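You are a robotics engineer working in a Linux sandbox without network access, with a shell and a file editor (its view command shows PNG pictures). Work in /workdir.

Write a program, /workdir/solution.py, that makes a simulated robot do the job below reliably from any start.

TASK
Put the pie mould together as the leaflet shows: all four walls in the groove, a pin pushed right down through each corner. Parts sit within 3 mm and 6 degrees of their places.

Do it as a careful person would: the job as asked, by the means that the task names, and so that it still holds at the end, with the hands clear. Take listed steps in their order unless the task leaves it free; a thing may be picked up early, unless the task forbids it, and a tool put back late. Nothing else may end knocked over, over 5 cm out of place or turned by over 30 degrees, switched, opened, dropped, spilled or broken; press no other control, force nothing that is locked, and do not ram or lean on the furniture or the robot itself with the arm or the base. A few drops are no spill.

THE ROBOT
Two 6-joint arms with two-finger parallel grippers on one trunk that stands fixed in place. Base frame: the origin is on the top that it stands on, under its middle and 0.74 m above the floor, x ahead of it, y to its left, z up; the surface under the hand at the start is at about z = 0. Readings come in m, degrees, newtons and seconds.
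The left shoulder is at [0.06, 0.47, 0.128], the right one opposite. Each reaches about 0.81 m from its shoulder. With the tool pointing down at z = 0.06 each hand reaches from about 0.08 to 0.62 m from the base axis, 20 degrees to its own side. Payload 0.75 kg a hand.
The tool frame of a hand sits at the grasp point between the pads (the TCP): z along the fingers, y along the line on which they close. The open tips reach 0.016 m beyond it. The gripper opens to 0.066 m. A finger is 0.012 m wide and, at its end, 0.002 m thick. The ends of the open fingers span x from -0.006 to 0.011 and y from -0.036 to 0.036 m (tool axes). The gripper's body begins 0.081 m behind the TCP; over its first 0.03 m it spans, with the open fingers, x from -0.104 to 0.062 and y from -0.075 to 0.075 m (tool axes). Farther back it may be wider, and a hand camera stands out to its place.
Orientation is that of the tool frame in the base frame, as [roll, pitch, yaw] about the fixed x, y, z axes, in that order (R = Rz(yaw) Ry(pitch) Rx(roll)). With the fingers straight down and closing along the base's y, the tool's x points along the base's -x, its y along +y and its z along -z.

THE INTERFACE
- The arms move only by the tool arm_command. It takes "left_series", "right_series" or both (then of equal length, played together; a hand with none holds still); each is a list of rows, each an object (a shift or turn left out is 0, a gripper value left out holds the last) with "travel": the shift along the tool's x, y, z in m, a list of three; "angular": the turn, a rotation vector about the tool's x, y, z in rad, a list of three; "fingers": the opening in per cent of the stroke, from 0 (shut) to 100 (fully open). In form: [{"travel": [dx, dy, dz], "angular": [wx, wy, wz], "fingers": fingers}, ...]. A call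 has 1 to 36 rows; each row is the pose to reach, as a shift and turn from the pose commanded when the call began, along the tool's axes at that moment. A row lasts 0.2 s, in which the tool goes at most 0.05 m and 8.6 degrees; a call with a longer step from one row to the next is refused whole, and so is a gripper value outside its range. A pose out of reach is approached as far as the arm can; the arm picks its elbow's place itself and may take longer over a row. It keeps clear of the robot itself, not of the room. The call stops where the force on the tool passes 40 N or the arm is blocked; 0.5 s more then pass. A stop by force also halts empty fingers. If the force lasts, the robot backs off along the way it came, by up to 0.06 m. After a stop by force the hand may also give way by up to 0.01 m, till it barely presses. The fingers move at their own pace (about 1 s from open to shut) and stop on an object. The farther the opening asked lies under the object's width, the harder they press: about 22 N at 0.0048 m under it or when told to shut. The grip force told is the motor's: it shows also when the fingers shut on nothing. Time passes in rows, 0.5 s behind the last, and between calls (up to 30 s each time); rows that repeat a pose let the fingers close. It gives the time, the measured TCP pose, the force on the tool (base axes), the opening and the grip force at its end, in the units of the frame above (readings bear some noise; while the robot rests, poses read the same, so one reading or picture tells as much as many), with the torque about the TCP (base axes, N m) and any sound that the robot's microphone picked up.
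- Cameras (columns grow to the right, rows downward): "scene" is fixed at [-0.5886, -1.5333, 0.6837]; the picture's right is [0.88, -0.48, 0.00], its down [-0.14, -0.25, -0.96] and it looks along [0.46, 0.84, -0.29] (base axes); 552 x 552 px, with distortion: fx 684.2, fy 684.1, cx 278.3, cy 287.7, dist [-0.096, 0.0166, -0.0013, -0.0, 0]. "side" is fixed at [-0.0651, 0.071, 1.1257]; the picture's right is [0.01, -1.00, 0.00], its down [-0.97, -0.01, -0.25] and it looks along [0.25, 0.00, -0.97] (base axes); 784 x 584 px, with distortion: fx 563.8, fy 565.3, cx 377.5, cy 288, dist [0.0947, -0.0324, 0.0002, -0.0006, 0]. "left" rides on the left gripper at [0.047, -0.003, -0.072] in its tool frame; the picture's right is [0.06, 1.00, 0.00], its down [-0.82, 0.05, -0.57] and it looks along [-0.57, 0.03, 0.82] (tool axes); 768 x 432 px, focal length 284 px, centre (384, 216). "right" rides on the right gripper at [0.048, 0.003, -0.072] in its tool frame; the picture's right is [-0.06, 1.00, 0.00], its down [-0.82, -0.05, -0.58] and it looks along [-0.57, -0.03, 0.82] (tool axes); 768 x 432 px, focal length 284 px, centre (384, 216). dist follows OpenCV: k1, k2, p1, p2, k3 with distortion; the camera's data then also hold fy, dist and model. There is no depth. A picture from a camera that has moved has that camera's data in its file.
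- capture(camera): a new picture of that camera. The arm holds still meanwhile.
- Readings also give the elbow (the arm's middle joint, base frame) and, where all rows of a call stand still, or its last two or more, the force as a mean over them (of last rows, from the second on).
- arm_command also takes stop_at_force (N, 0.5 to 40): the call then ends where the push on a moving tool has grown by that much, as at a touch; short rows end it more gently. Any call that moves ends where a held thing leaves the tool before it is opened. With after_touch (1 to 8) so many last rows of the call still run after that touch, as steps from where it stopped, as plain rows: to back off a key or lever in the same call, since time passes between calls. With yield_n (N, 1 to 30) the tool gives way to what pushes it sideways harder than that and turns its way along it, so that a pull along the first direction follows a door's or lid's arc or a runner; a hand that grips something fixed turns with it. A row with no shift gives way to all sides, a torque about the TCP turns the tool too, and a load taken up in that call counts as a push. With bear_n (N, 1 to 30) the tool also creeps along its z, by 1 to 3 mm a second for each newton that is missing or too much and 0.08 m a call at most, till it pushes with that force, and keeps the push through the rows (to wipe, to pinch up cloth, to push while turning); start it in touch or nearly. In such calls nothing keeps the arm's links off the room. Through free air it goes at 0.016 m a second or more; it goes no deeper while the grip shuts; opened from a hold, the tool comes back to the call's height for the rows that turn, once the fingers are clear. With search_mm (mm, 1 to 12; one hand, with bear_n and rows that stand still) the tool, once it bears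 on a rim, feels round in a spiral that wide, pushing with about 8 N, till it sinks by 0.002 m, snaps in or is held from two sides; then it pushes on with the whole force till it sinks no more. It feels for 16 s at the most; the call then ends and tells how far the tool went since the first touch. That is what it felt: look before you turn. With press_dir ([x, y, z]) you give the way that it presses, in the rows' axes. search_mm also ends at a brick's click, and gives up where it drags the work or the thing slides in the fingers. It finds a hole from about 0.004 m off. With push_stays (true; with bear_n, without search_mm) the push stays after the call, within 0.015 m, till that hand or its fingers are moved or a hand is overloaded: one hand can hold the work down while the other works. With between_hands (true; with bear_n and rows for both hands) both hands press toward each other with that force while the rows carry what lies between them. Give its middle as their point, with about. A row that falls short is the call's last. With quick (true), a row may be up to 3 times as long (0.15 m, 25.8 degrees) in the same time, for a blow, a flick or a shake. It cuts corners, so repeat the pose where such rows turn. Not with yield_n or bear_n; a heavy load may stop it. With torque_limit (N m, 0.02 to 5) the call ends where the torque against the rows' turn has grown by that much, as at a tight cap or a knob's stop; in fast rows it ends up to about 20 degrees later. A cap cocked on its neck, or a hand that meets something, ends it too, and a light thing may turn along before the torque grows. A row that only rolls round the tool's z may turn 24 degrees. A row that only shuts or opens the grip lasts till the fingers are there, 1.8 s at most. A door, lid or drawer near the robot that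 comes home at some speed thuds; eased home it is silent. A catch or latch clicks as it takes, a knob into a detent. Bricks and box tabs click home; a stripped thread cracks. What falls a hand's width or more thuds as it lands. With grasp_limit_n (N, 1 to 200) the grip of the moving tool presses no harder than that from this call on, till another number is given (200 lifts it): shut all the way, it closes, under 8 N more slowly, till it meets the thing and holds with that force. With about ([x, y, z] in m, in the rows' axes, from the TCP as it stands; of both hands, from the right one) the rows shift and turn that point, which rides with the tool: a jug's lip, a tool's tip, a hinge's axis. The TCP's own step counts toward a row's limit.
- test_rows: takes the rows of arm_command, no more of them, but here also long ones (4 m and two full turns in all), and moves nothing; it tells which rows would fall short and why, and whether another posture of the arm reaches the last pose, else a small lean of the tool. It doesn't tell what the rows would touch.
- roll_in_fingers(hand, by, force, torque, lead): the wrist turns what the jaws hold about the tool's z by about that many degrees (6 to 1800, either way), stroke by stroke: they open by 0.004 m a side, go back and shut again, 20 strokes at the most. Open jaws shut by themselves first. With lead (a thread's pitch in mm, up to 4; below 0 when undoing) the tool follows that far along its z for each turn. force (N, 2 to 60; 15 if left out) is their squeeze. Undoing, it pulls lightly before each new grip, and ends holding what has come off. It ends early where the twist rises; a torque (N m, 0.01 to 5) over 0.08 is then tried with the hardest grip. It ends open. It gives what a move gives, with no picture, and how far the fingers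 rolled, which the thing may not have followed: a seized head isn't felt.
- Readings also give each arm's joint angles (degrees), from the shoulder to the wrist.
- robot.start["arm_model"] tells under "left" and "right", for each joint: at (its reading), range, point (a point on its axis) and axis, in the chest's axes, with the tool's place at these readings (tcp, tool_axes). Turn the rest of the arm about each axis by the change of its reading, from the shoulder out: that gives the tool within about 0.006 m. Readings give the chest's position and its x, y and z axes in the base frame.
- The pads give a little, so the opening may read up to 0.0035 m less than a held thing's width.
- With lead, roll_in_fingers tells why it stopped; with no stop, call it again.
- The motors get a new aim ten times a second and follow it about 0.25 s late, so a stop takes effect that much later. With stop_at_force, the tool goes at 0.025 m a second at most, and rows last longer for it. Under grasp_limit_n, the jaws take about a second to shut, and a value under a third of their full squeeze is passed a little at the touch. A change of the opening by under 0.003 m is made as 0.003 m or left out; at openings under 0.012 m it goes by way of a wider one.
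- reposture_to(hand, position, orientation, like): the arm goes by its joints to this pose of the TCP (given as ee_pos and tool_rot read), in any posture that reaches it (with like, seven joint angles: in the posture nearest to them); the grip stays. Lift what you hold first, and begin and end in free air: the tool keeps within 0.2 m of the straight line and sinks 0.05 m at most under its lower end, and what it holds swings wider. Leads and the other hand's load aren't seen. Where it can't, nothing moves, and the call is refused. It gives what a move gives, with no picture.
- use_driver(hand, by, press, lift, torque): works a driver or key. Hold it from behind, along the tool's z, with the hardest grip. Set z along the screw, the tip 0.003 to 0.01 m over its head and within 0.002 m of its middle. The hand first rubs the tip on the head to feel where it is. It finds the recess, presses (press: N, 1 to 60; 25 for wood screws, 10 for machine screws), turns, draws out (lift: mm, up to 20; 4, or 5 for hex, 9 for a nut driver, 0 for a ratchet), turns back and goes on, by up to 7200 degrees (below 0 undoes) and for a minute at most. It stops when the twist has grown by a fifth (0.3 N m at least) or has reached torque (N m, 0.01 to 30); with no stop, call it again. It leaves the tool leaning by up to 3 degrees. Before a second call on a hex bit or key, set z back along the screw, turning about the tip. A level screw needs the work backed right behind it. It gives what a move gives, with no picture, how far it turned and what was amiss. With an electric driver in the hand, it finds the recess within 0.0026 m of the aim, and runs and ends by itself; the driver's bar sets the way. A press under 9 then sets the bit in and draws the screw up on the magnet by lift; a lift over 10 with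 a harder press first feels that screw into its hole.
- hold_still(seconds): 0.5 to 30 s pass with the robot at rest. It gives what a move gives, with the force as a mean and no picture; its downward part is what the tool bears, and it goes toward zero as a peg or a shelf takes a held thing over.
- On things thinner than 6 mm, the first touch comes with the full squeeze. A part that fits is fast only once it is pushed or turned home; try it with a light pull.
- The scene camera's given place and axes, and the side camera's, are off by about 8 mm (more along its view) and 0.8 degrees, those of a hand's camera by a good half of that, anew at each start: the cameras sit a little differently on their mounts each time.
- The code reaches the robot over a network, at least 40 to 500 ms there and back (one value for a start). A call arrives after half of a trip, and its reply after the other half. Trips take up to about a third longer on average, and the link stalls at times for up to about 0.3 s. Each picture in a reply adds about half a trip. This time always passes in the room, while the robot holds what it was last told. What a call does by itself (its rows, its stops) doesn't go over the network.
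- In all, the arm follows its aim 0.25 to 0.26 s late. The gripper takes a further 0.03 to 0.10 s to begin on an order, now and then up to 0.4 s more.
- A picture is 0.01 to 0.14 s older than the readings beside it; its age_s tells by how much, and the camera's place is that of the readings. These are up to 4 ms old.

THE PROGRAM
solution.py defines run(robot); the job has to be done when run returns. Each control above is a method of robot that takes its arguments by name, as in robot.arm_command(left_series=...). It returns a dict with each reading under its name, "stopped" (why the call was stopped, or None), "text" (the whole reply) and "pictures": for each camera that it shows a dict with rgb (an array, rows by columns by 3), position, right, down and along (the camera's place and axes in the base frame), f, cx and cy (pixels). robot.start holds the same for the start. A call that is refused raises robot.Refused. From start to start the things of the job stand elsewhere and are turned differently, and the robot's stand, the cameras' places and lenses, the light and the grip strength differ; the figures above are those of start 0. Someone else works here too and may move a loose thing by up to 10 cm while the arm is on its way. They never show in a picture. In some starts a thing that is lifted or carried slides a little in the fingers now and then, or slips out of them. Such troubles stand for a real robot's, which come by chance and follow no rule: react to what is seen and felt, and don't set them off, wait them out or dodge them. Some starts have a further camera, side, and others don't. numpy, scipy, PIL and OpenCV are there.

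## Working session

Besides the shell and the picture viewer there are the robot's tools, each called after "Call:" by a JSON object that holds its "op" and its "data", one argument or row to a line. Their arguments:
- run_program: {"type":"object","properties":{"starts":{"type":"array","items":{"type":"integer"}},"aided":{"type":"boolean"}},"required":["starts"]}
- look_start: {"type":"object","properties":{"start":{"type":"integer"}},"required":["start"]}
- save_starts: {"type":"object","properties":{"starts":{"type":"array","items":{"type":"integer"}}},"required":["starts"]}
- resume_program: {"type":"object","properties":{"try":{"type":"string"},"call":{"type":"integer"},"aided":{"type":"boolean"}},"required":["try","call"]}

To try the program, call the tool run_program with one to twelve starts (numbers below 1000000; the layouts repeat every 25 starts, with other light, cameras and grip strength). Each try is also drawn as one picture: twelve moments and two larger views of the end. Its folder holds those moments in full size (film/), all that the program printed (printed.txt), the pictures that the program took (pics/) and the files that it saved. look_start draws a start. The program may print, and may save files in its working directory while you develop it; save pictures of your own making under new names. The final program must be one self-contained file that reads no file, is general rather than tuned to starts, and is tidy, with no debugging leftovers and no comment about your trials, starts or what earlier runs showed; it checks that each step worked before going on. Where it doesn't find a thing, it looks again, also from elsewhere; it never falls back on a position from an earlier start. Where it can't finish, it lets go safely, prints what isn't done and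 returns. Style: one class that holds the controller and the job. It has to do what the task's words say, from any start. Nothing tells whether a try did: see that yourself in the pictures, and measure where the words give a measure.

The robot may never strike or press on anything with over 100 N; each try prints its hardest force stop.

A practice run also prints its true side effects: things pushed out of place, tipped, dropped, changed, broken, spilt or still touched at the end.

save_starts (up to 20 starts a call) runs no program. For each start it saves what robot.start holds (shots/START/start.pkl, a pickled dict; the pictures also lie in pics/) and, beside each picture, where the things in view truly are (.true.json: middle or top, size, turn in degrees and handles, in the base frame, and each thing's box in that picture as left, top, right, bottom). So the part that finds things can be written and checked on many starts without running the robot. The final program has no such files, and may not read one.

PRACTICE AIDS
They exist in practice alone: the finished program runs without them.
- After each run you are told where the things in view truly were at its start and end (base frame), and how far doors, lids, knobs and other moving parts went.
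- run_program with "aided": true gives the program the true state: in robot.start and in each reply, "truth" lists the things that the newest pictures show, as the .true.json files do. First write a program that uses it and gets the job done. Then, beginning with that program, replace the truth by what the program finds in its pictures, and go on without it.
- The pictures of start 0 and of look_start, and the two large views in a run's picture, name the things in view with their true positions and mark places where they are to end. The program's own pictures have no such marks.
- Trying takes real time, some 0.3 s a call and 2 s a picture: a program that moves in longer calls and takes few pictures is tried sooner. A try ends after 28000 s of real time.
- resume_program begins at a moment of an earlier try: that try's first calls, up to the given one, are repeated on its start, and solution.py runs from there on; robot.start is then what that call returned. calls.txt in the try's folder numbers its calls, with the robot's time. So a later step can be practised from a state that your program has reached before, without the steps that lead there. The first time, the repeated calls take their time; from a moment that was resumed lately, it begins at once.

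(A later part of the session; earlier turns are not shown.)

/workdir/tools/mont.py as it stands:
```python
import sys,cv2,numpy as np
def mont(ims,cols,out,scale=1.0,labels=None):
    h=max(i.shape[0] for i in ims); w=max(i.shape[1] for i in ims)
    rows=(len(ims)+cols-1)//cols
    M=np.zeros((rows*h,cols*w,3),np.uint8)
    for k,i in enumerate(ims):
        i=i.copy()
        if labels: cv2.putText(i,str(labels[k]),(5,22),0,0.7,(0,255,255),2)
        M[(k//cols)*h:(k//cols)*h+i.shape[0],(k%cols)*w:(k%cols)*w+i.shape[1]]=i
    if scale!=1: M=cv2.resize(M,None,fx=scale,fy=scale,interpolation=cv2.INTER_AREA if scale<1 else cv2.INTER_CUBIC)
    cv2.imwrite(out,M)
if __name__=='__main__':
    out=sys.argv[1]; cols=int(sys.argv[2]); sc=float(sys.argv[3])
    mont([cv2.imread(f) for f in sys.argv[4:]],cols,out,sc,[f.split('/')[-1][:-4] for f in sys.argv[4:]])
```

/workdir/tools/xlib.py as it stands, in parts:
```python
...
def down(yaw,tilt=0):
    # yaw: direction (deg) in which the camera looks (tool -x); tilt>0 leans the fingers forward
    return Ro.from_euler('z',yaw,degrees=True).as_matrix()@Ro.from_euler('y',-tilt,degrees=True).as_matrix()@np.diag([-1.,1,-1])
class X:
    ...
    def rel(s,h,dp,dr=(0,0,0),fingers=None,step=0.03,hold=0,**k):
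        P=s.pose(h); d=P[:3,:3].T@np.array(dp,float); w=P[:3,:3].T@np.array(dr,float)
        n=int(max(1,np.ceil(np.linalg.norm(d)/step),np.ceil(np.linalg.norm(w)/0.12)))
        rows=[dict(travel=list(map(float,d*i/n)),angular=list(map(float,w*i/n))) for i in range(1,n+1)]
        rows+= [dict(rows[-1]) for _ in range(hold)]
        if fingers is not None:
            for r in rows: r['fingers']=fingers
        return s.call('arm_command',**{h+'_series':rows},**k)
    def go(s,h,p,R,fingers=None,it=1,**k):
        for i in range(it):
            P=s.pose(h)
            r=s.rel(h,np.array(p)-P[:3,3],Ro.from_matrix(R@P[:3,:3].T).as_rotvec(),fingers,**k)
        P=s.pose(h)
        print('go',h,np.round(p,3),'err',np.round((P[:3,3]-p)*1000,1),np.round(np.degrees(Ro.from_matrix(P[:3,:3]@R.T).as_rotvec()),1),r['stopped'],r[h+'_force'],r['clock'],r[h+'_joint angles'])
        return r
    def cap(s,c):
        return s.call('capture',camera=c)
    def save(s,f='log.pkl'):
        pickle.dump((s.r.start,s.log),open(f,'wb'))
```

View /workdir/view/m.png

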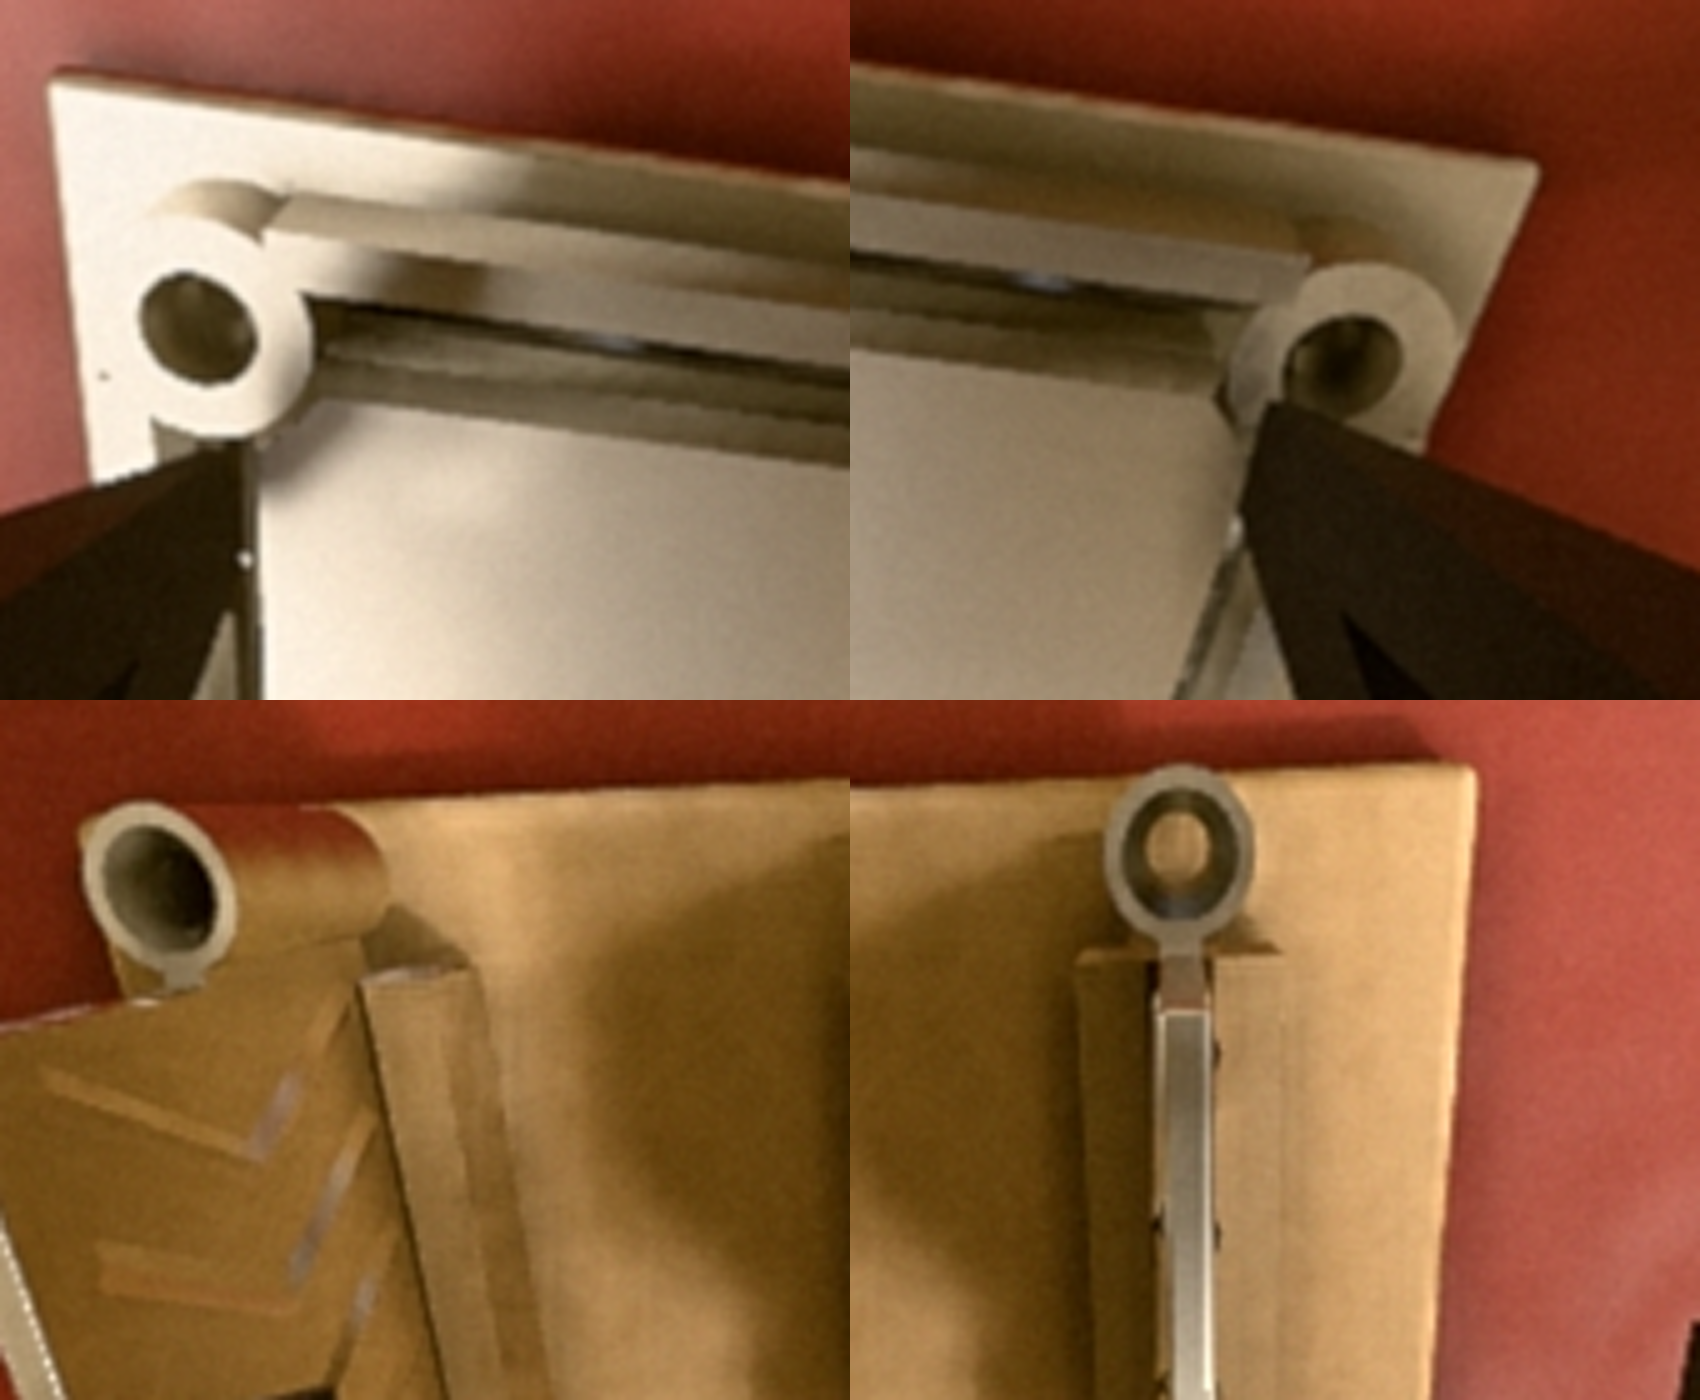

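```bash
cd /workdir; cat >> tools/xlib.py <<'E'
    def look(s,h,target,yaw,tilt,dist,up=0.,it=1,cap=True,fingers=None):
        # camera at dist from target, which lies `up` degrees above the picture's middle
        R=down(yaw,tilt); a=np.radians(35+tilt-up)
        d=np.array([np.sin(a)*np.cos(np.radians(yaw)),np.sin(a)*np.sin(np.radians(yaw)),-np.cos(a)])
        p=np.array(target)-d*dist-R@np.array([0.047,0,-0.072])
        s.go(h,p,R,it=it,fingers=fingers)
        if cap: return s.cap(h)
E
cat > solution.py <<'E'
import sys; sys.path.insert(0,'/workdir/tools')
from xlib import *
def run(robot):
    x=X(robot)
    # short wall at .26,-.29 normal 29deg ; 
    x.go('right',[0.25,-0.32,0.2],down(29))
    for yaw,tilt,d,up in [(29,20,.17,15),(29,40,.16,15),(45,45,.16,15),(70,35,.17,15),(119,35,.2,15),(100,0,.16,15)]:
        x.look('right',[0.26,-0.29,0.05],yaw,tilt,d,up)
        x.rel('right',[0,0,0.03])
    x.go('right',[0.2,-0.25,0.22],down(120))
    x.go('right',[0.15,-0.2,0.2],down(175))
    for yaw,tilt,d,up in [(175,20,.16,10),(175,45,.15,10),(150,45,.15,10),(130,30,.15,10)]:
        x.look('right',[0.033,-0.167,0.07],yaw,tilt,d,up)
    x.go('right',[0.15,-0.2,0.2],down(120))
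    for yaw,tilt,d,up in [(90,-10,.15,20),(90,20,.125,20),(90,35,.125,20),(130,25,.125,20),(110,0,.115,15),(110,-20,.115,15)]:
        x.look('right',[0.16,-0.07,0.012],yaw,tilt,d,up)
    x.go('right',[0.2,-0.15,0.2],down(90))
    for yaw,tilt,d,up in [(90,-10,.25,20),(100,10,.25,20),(130,-10,.22,20)]:
        x.look('right',[0.16,0.02,0.012],yaw,tilt,d,up)
    x.go('right',[0.2,-0.15,0.2],down(90))
    x.go('left',[0.3,0.3,0.2],down(-90))
    x.go('left',[0.3,0.3,0.2],down(-171))
    for yaw,tilt,d,up in [(-171,10,.2,15),(-171,30,.17,15),(-171,45,.16,15),(-140,30,.2,15)]:
        x.look('left',[0.191,0.285,0.05],yaw,tilt,d,up)
    x.go('left',[0.2,0.2,0.22],down(-90))
    x.go('left',[0.2,0.05,0.13],down(-90),fingers=0,hold=5); x.cap('left')
    x.look('right',[0.2,0.05,0.13],90,45,0.2,15)
    x.go('left',[0.2,0.05,0.13],down(0),fingers=50,hold=5); x.cap('left'); x.cap('right')
    x.save()
E
```

```text
(no output)
```

Call:
{"op": "run_program", "data": {
  "starts": [0],
  "aided": true
}}

```text
start 0: the program ran to its end; ended at 71 s after 68 calls; force stops 0; side effects: none; picture: runs/005_start0/film.png
truly, at the start (base frame, m): mould base middle [0.159, 0.019, 0.007], turned 88.0 degrees; short mould wall middle [0.26, -0.29, 0.052], turned -61.0 degrees; long mould wall middle [0.132, 0.275, 0.052], turned -81.0 degrees; short mould wall middle [0.312, -0.261, 0.052], turned -61.0 degrees; long mould wall middle [0.191, 0.285, 0.052], turned -81.0 degrees; corner pin middle [0.042, -0.1, 0.058], turned -95.0 degrees; corner pin middle [0.035, -0.145, 0.058], turned -95.0 degrees; corner pin middle [0.031, -0.19, 0.058], turned -95.0 degrees; corner pin middle [0.027, -0.237, 0.058], turned -95.0 degrees; narrow rack middle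 [0.286, -0.276, 0.015], turned -61.0 degrees; wide rack middle [0.161, 0.28, 0.015], turned -81.0 degrees; leaflet middle [0.491, -0.119, 0.133], turned -94.0 degrees
truly, at the end (base frame, m): mould base middle [0.159, 0.019, 0.007], turned 88.0 degrees; short mould wall middle [0.26, -0.29, 0.052], turned -61.0 degrees; long mould wall middle [0.132, 0.275, 0.052], turned -81.0 degrees; short mould wall middle [0.312, -0.261, 0.052], turned -61.0 degrees; long mould wall middle [0.191, 0.285, 0.052], turned -81.0 degrees; corner pin middle [0.042, -0.1, 0.058], turned -95.0 degrees; corner pin middle [0.035, -0.145, 0.058], turned -95.0 degrees; corner pin middle [0.031, -0.19, 0.058], turned -95.0 degrees; corner pin middle [0.027, -0.237, 0.058], turned -95.0 degrees; wide rack middle [0.161, 0.28, 0.015], turned -81.0 degrees; pin block middle [0.034, -0.169, 0.018], turned -95.0 degrees; narrow rack middle [0.286, -0.276, 0.015], turned -61.0 degrees; leaflet middle [0.491, -0.119, 0.133], turned -94.0 degrees
, 0.0, 130.9, 40.8, 18.7, -56.2]
go right [ 0.165 -0.076  0.062] err [-2.1 -4.1  2.2] [ 0.4  0.1 -0.5] None [-0.9, -1.8, 0.3] 35.2 [64.2, 10.1, 0.0, 113.9, 30.9, 49.0, -84.5]
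go right [ 0.157 -0.063  0.048] err [ 3.1 -1.3  0. ] [ 0.  -0.4  0.5] None [-1.4, -3.7, 0.8] 36.9 [76.3, 19.1, 0.0, 99.6, -0.5, 61.2, -34.0]
go right [ 0.153 -0.052  0.043] err [ 0.3  1.4 -0.6] [-0.1  0.2 -0.2] None [-0.1, -3.0, 0.6] 38.2 [81.7, 33.0, 0.0, 80.0, -9.2, 85.0, -26.0]
go right [ 0.2  -0.15  0.2 ] err [-1.   4.8 -2.2] [-0.2 -0.1  0.1] None [0.6, 2.4, 0.6] 40.3 [67.0, -0.8, 0.0, 96.8, -0.2, 84.2, -23.2]
go right [0.16  0.032 0.182] err [ 2.1 -4.3  1.4] [-0.   0.2  0.1] None [-0.5, -6.3, -1.2] 42.2 [79.1, 44.7, 0.0, 29.7, -1.9, 115.5, -11.7]
go right [ 0.168 -0.026  0.176] err [-2.2  2.8 -3.5] [-0.6 -0.2 -0.4] None [1.0, 4.2, 0.4] 43.7 [75.0, 14.2, 0.0, 82.5, 3.9, 74.8, -25.3]
go right [0.151 0.031 0.152] err [-0.9 -2.7  4.8] [ 0.5 -0.2 -0.6] None [-1.4, -5.6, -1.1] 45.6 [82.7, 37.1, 0.0, 48.7, -7.5, 100.5, -47.7]
go right [ 0.2  -0.15  0.2 ] err [ 1.8  4.3 -4. ] [-0.1  0.1  1.4] None [0.8, 1.6, 0.2] 47.7 [66.3, -0.6, 0.0, 96.9, 0.1, 83.8, -25.1]
go left [0.3 0.3 0.2] err [ 2.1  0.1 -0.2] [0.1 0.2 0.4] None [2.4, -1.2, 0.0] 51.0 [35.1, -11.5, 0.0, 108.0, 0.0, 83.7, -54.5]
go left [0.3 0.3 0.2] err [ 0.1 -0.4 -0.8] [ 0.2 -0.1  0.2] None [1.0, -1.1, 0.4] 54.0 [35.5, -11.9, 0.0, 108.5, -0.2, 83.3, -135.3]
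go left [0.232 0.291 0.16 ] err [2.2 2.1 1.6] [-0.2 -0.4 -0.7] None [1.9, -1.1, 0.1] 55.2 [39.6, -15.5, 0.0, 119.7, 7.3, 82.1, -133.6]
go left [0.244 0.293 0.12 ] err [-6.6 -1.2 -1.7] [ 0.3  0.1 -0.1] None [-2.3, 1.3, -0.5] 56.5 [30.6, -1.0, 0.0, 118.3, 18.3, 87.1, -145.4]
go left [0.251 0.295 0.1  ] err [-0.5 -0.6  0.7] [ 0.  -0.2  0.1] None [-2.5, 0.7, 0.2] 57.7 [25.0, 11.0, 0.0, 113.3, 23.4, 94.7, -152.3]
go left [0.25  0.334 0.14 ] err [ 3.7 -0.6 -0.9] [-0.7  0.5 -0.6] None [2.0, -1.1, 0.0] 59.4 [14.6, -9.8, 0.0, 124.1, 24.7, 85.3, -132.5]
go left [0.2  0.2  0.22] err [ 1.4  3.9 -3.2] [ 0.7 -0.2  0.8] None [-0.6, 1.5, -1.4] 61.9 [62.3, -10.6, 0.0, 103.9, -0.5, 87.2, -26.9]
go left [0.2  0.05 0.13] err [ 1.4 -1.4  1.6] [ 0.4 -0.4  0.2] None [-0.3, 2.4, -0.6] 64.6 [71.7, 18.6, 0.0, 83.3, -0.5, 78.4, -18.0]
go right [ 0.2   -0.047  0.197] err [ 1.1 -0.2  2.7] [-0.4  0.3  0.1] None [1.2, 1.7, -0.6] 66.7 [63.3, -5.6, 0.0, 113.1, 33.0, 35.7, -47.4]
go left [0.2  0.05 0.13] err [-1.3 -3.6 -1.1] [-0.3  0.2 -0.4] None [-0.5, -3.3, 0.5] 71.2 [71.7, 18.6, 0.0, 83.8, 0.3, 77.4, 71.2]
```

```bash
cd /workdir/runs/005_start0/pics; f=($(ls *.png | grep -v ^000)); echo ${f[@]}; python3 /workdir/tools/mont.py /workdir/view/m.png 3 0.85 ${f[@]:0:15};  python3 /workdir/tools/mont.py /workdir/view/m2.png 3 0.85 ${f[@]:15}
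```

```text
003_right.png 007_right.png 010_right.png 013_right.png 017_right.png 020_right.png 027_right.png 029_right.png 031_right.png 033_right.png 037_right.png 039_right.png 042_right.png 044_right.png 046_right.png 048_right.png 052_right.png 054_right.png 057_right.png 063_left.png 066_left.png 068_left.png 070_left.png 074_left.png 076_right.png 079_left.png 080_right.png
```

View /workdir/view/m.png

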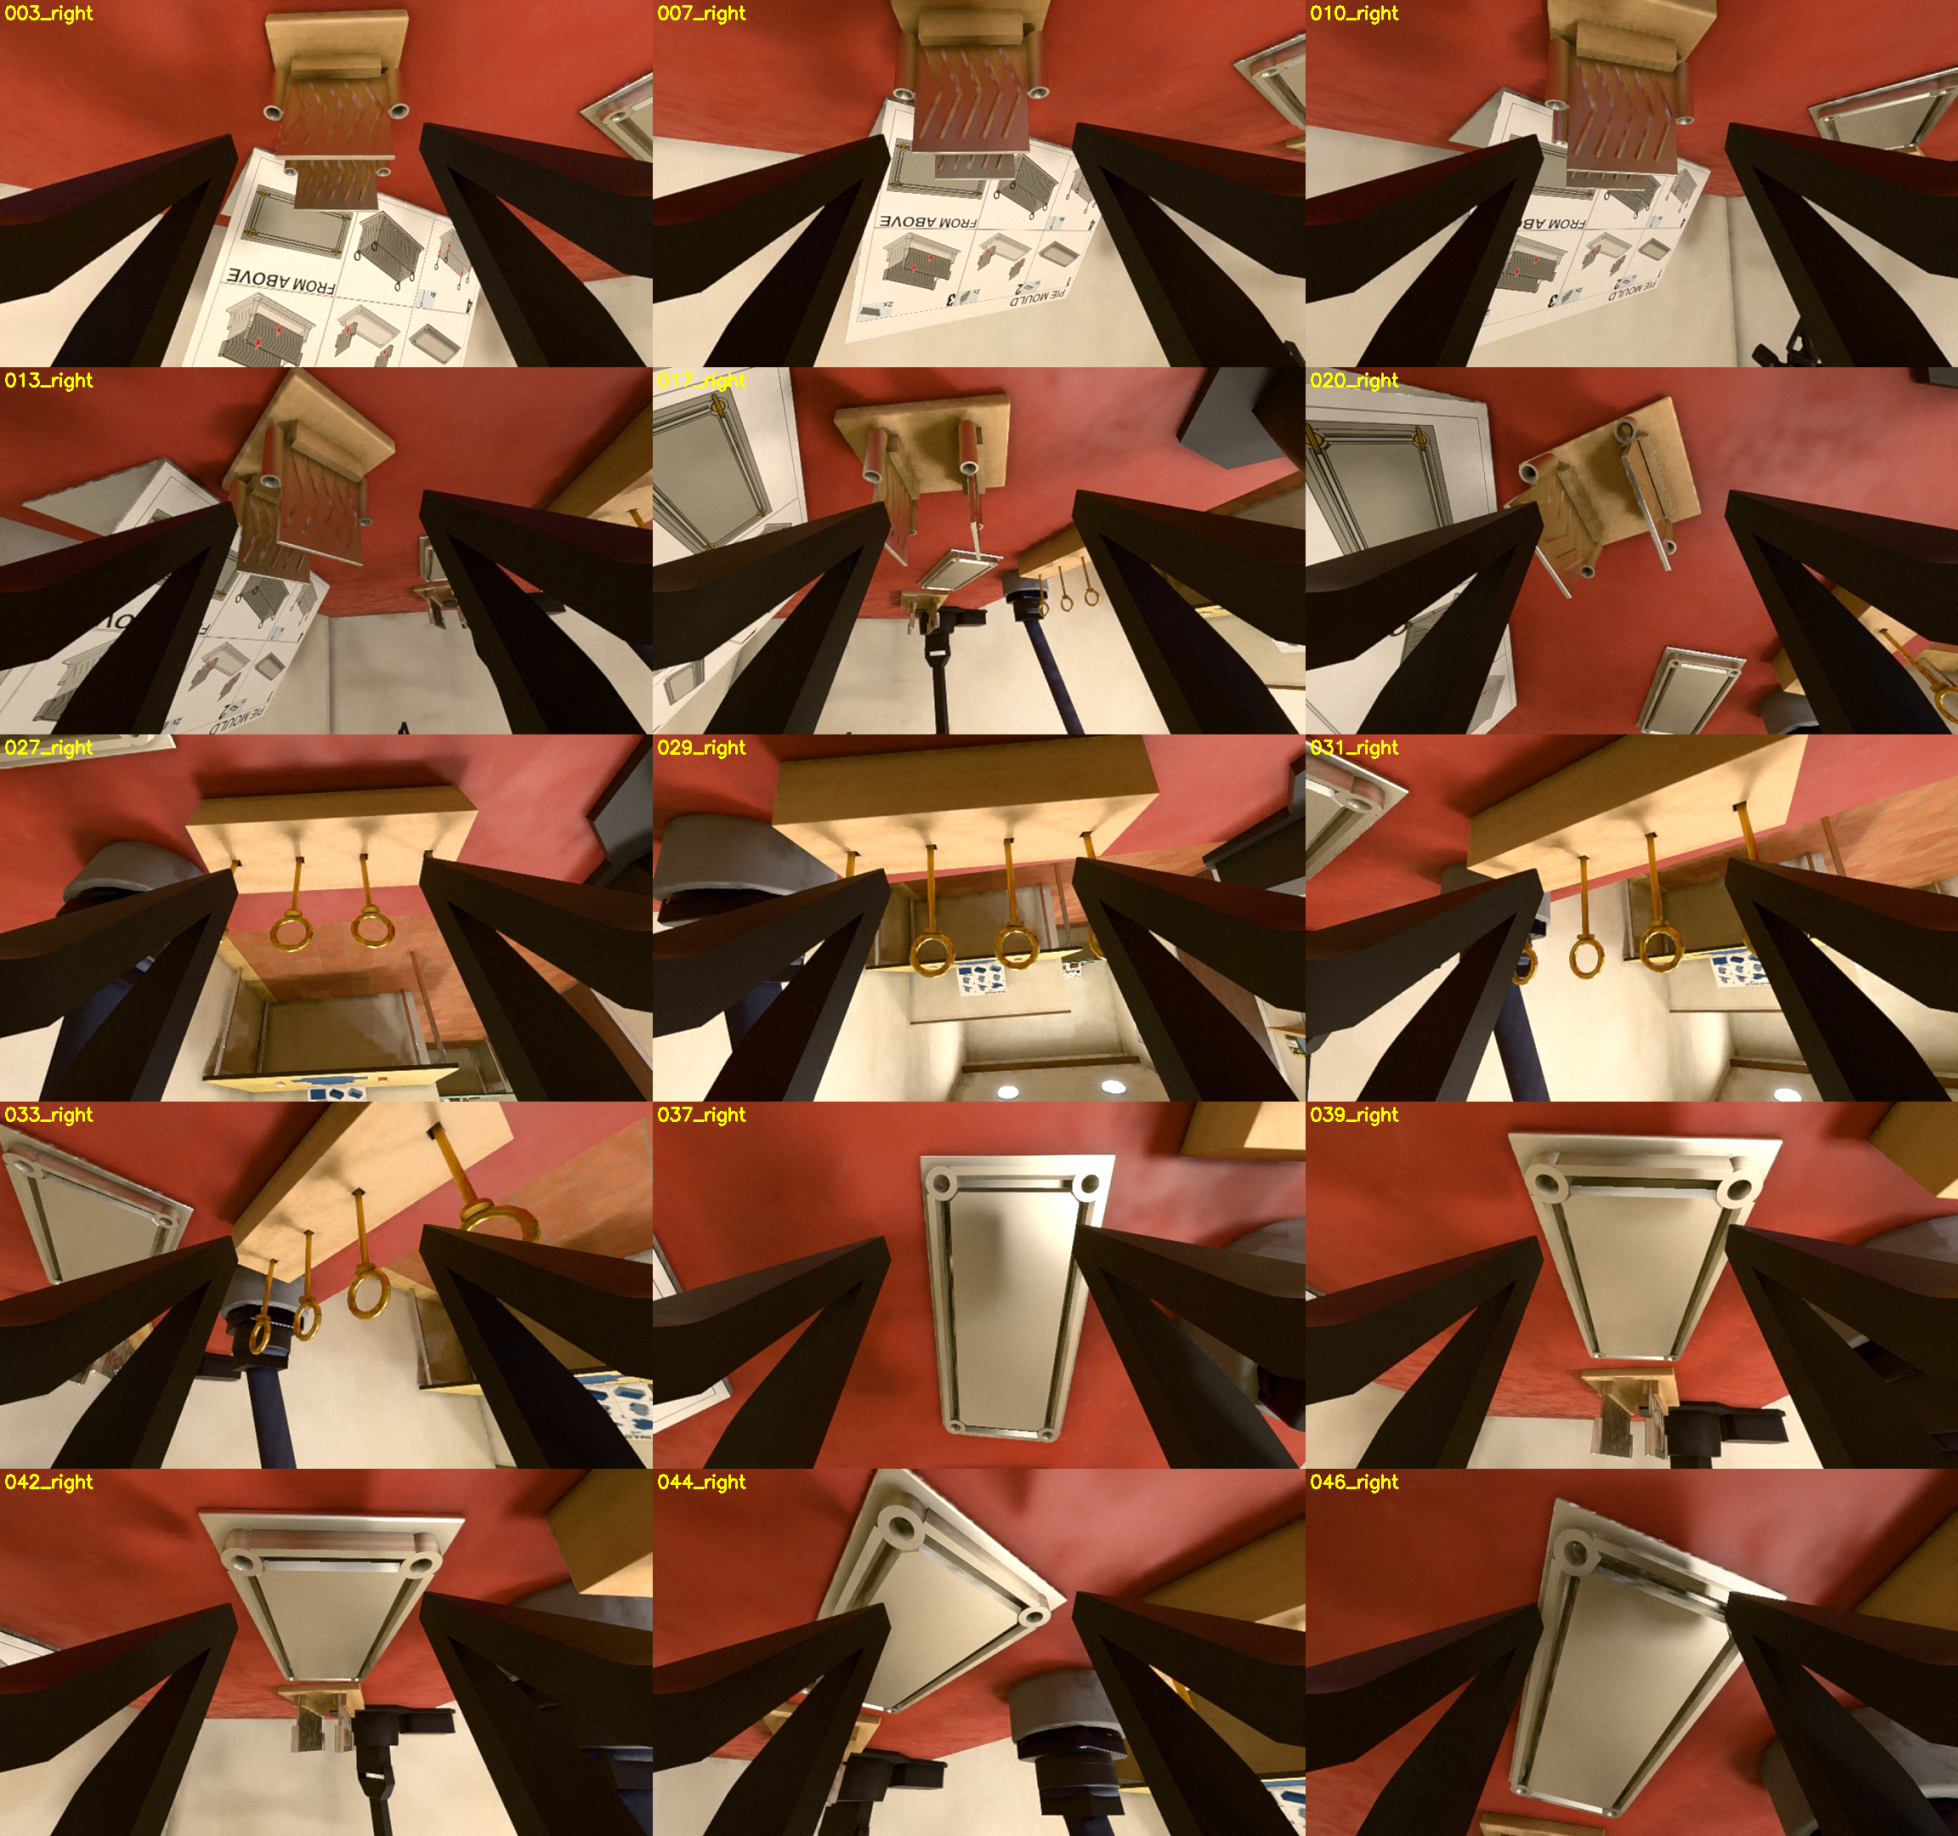

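View /workdir/view/m2.png

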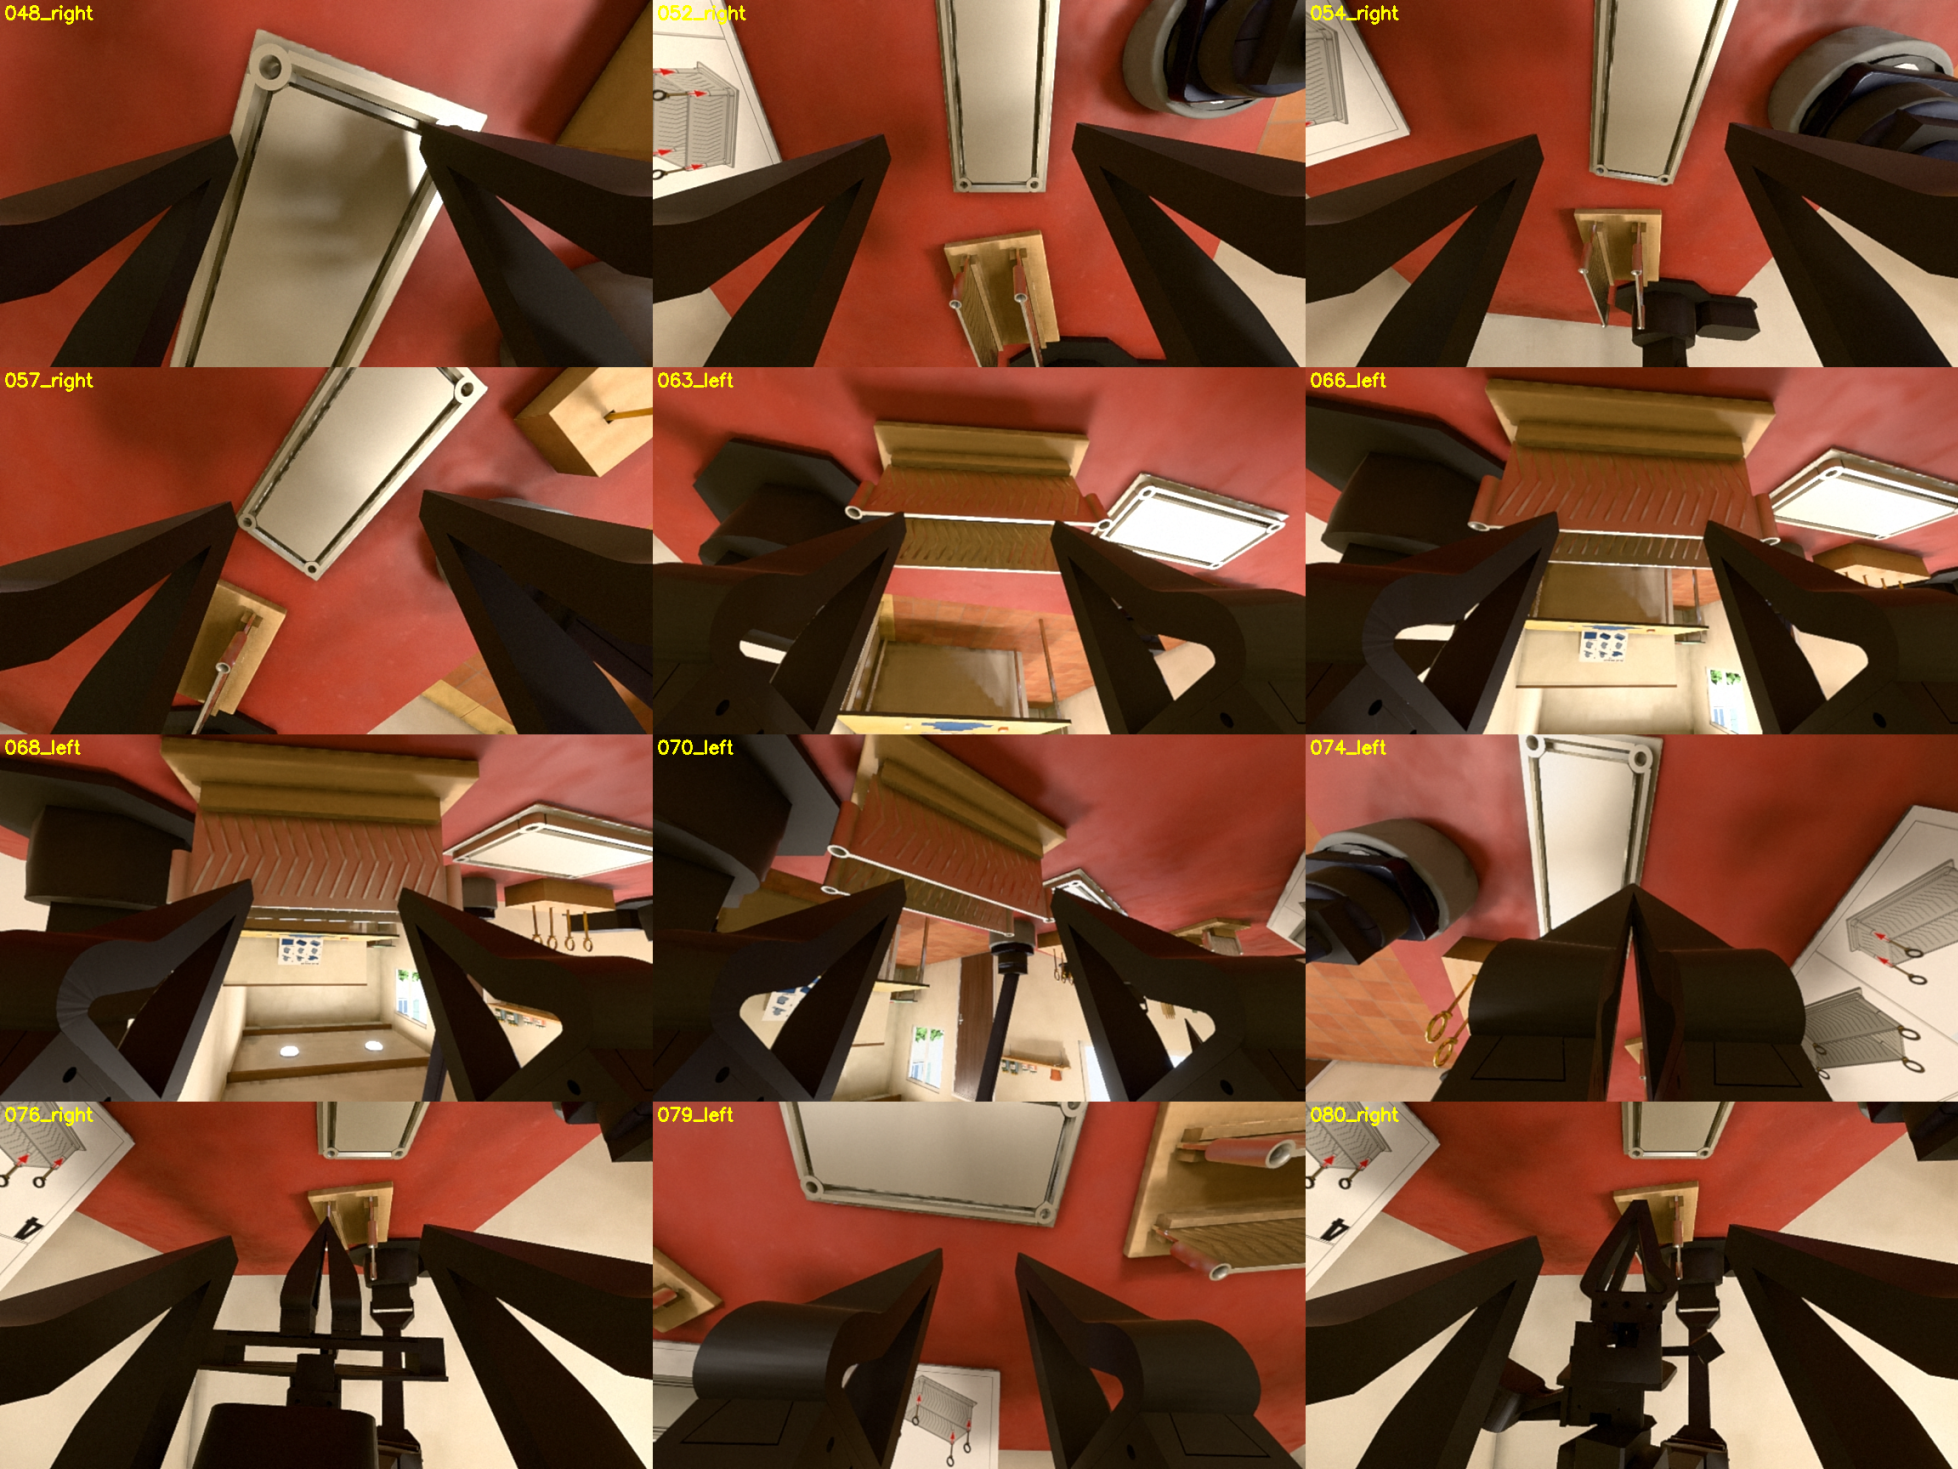

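```bash
cd /workdir; cat > tools/meas.py <<'E'
import sys,cv2,json,numpy as np,pickle
sys.path.insert(0,'/workdir/tools')
from scipy.spatial.transform import Rotation as Ro
from scipy.optimize import least_squares
from mont import mont
def T(R=None,p=None):
    M=np.eye(4)
    if R is not None: M[:3,:3]=R
    if p is not None: M[:3,3]=p
    return M
def se(x): return T(Ro.from_rotvec(x[3:6]).as_matrix(),x[:3])
def flat(x,y,z,yaw): return T(Ro.from_euler('z',yaw,degrees=True).as_matrix(),[x,y,z])
def load(f):
    j=json.load(open(f[:-4]+'.json')); im=cv2.imread(f)
    R=Ro.from_matrix(np.array([j['right'],j['down'],j['along']]).T).as_matrix()
    return im,T(R,j['position'])
def proj(M,P):
    X=np.asarray(P)@M[:3,:3].T+M[:3,3]
    return X[:,:2]/X[:,2:]*283.9+[383.5,215.5]
def line(a,b,step=2.):
    a=np.array(a,float);b=np.array(b,float);n=max(2,int(np.linalg.norm(b-a)/step))
    t=(np.arange(n)+.5)/n
    return (a+t[:,None]*(b-a))/1000,np.tile((b-a)/np.linalg.norm(b-a),(n,1))
def circ(c,r,n=24):
    t=np.arange(n)*2*np.pi/n
    return (np.array(c)+r*np.c_[np.cos(t),np.sin(t),0*t])/1000,np.c_[-np.sin(t),np.cos(t),0*t]
def rect(a,b,z,c=(0,0)):
    q=[(c[0]+a,c[1]+b,z),(c[0]-a,c[1]+b,z),(c[0]-a,c[1]-b,z),(c[0]+a,c[1]-b,z)]
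    return [line(q[i],q[(i+1)%4]) for i in range(4)]
def cat(L): return np.vstack([l[0] for l in L]),np.vstack([l[1] for l in L])
def search(im,uv,n,reach):
    s=np.arange(-reach-1,reach+1.01,.5); t=np.c_[-n[:,1],n[:,0]]
    pr=0
    for k in (-1,0,1):
        q=(uv+k*t)[:,None]+s[None,:,None]*n[:,None]
        pr=pr+cv2.remap(im,q[...,0].astype('f4'),q[...,1].astype('f4'),cv2.INTER_LINEAR,borderMode=cv2.BORDER_REPLICATE)/3
    g=np.linalg.norm(pr[:,2:]-pr[:,:-2],axis=2); s=s[1:-1]
    pk=(g[:,1:-1]>=g[:,2:])&(g[:,1:-1]>g[:,:-2])
    sc=np.where(pk,np.minimum(g[:,1:-1],40)*np.exp(-.5*(s[1:-1]/reach*1.3)**2),0)
    i=sc.argmax(1)+1; r=np.arange(len(i))
    a,b,c=g[r,i-1],g[r,i],g[r,i+1]
    off=s[i]+.5*np.clip(.5*(a-c)/(a-2*b+c-1e-6),-.5,.5)
    ok=(sc.max(1)>6)&(pr.max(2).min(1)>45)&(uv[:,0]>3)&(uv[:,0]<764)&(uv[:,1]>3)&(uv[:,1]<428)
    return off,ok
def fit(im,M,P,D,sched=(10,6,4,3,2,2)):
    im=cv2.GaussianBlur(im.astype('f4'),(0,0),.5)
    for reach in sched:
        uv=proj(M,P); d=proj(M,P+D*1e-4)-uv; d/=np.linalg.norm(d,axis=1)[:,None]; n=np.c_[d[:,1],-d[:,0]]
        off,ok=search(im,uv,n,reach); tg=uv+off[:,None]*n
        f=lambda x:np.r_[((proj(se(x)@M,P[ok])-tg[ok])*n[ok]).sum(1),x[:3]*30,x[3:]*5]
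        r=least_squares(f,np.zeros(6),loss='cauchy',f_scale=reach/5); M=se(r.x)@M
    return M,np.median(abs(r.fun)),ok.sum()
def pnp(P,uv,M0):
    f=lambda x:np.r_[(proj(se(x)@M0,np.array(P)/1000)-uv).ravel(),x[:3]*30,x[3:]*5]
    r=least_squares(f,np.zeros(6)); return se(r.x)@M0,np.abs(r.fun).max()
def draw(im,M,P,box,sc,col=(0,255,0)):
    x0,y0,x1,y1=box
    o=cv2.resize(im[y0:y1,x0:x1],None,fx=sc,fy=sc,interpolation=cv2.INTER_CUBIC)
    for u in (proj(M,P)-[x0,y0]+.5)*sc-.5:
        if abs(u).max()<1e4: cv2.circle(o,(int(u[0]*8),int(u[1]*8)),8,col,-1,cv2.LINE_AA,3)
    return o
def ortho(im,M,o,ex,ey,xr,yr,ppm=10,grid=5):
    xs=np.arange(xr[0],xr[1],1/ppm); ys=np.arange(yr[1],yr[0],-1/ppm)
    X,Y=np.meshgrid(xs,ys); P=(np.array(o)+X.reshape(-1,1)*ex+Y.reshape(-1,1)*ey)/1000
    uv=proj(M,P).reshape(*X.shape,2).astype('f4'); r=cv2.remap(im,uv[...,0],uv[...,1],cv2.INTER_CUBIC)
    for x in range(int(np.ceil(xr[0]/grid))*grid,int(xr[1]),grid):
        for y in range(int(np.ceil(yr[0]/grid))*grid,int(yr[1]),grid):
            cv2.circle(r,(int((x-xr[0])*ppm),int((yr[1]-y)*ppm)),1,(255,255,0),-1)
        if x%10==0: cv2.putText(r,str(x),(int((x-xr[0])*ppm)-10,r.shape[0]-4),0,.45,(255,255,0),1)
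    for y in range(int(np.ceil(yr[0]/10))*10,int(yr[1]),10): cv2.putText(r,str(y),(0,int((yr[1]-y)*ppm)+4),0,.45,(255,255,0),1)
    return r
E
cat > /tmp/m1.py <<'E'
from meas import *
B=flat(.159,.019,0,88)
d='/workdir/runs/005_start0/pics/'
S=[(x,y,14) for x in (-92,92) for y in (37,-37)]
# montage coords -> px
def mc(p,c,r): return (np.array(p,float)-[c*653,r*367.2])/.85
data={'037':([S[0],S[1],S[2],S[3],(-106,51,2),(-106,-51,2)],mc([(1089,1184),(941,1183),(1046,1434),(956,1428),(1115,1156),(921,1156)],1,3)),
'039':([S[0],S[1],S[2],S[3],(-106,51,2),(-106,-51,2)],mc([(1740,1188),(1547,1185),(1671,1357),(1597,1356),(1782,1141),(1509,1135)],2,3)),
'042':([S[0],S[1],S[2],S[3],(-106,51,2),(-106,-51,2)],mc([(423,1563),(242,1561),(356,1680),(293,1679),(464,1520),(199,1513)],0,4)),
'046':([S[1],S[2],S[3],(-106,-51,2),(-106,51,2)],mc([(1576,1550),(1612,1812),(1520,1791),(1555,1499),(1787,1596)],2,4))}
P,D=cat(rect(106,51,2)+[circ(s,4.2) for s in S])
out=[];Ms={}
for k,(p,uv) in data.items():
    im,C=load(d+k+'_right.png'); M0=np.linalg.inv(C)@B
    M,e=pnp(p,uv,M0); M,e2,n=fit(im,M,P,D,(3,2,2)); Ms[k]=M
    E=np.linalg.inv(C)@B@np.linalg.inv(M)
    print(k,e,e2,n,np.round(E[:3,3]*1000,1),np.round(np.degrees(Ro.from_matrix(E[:3,:3]).as_rotvec()),2), 'cam in base',np.round(np.linalg.inv(M)[:3,3]*1000))
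    out.append(ortho(im,M,[0,0,14],[0,1,0],[1,0,0],(-56,56),(-112,-70),8))
    out.append(draw(im,M,P,(240,10,576,136),8/3))
mont(out,2,'/workdir/view/m.png'); pickle.dump(Ms,open('/tmp/Ms.pkl','wb'))
E
cd tools; PYTHONPATH=. python3 /tmp/m1.py
```

```text
Traceback (most recent call last):
  File "/tmp/m1.py", line 1, in <module>
    from meas import *
  File "/workdir/tools/meas.py", line 1, in <module>
    import sys,cv2,json,numpy as np,pickle
ModuleNotFoundError: No module named 'cv2'
```

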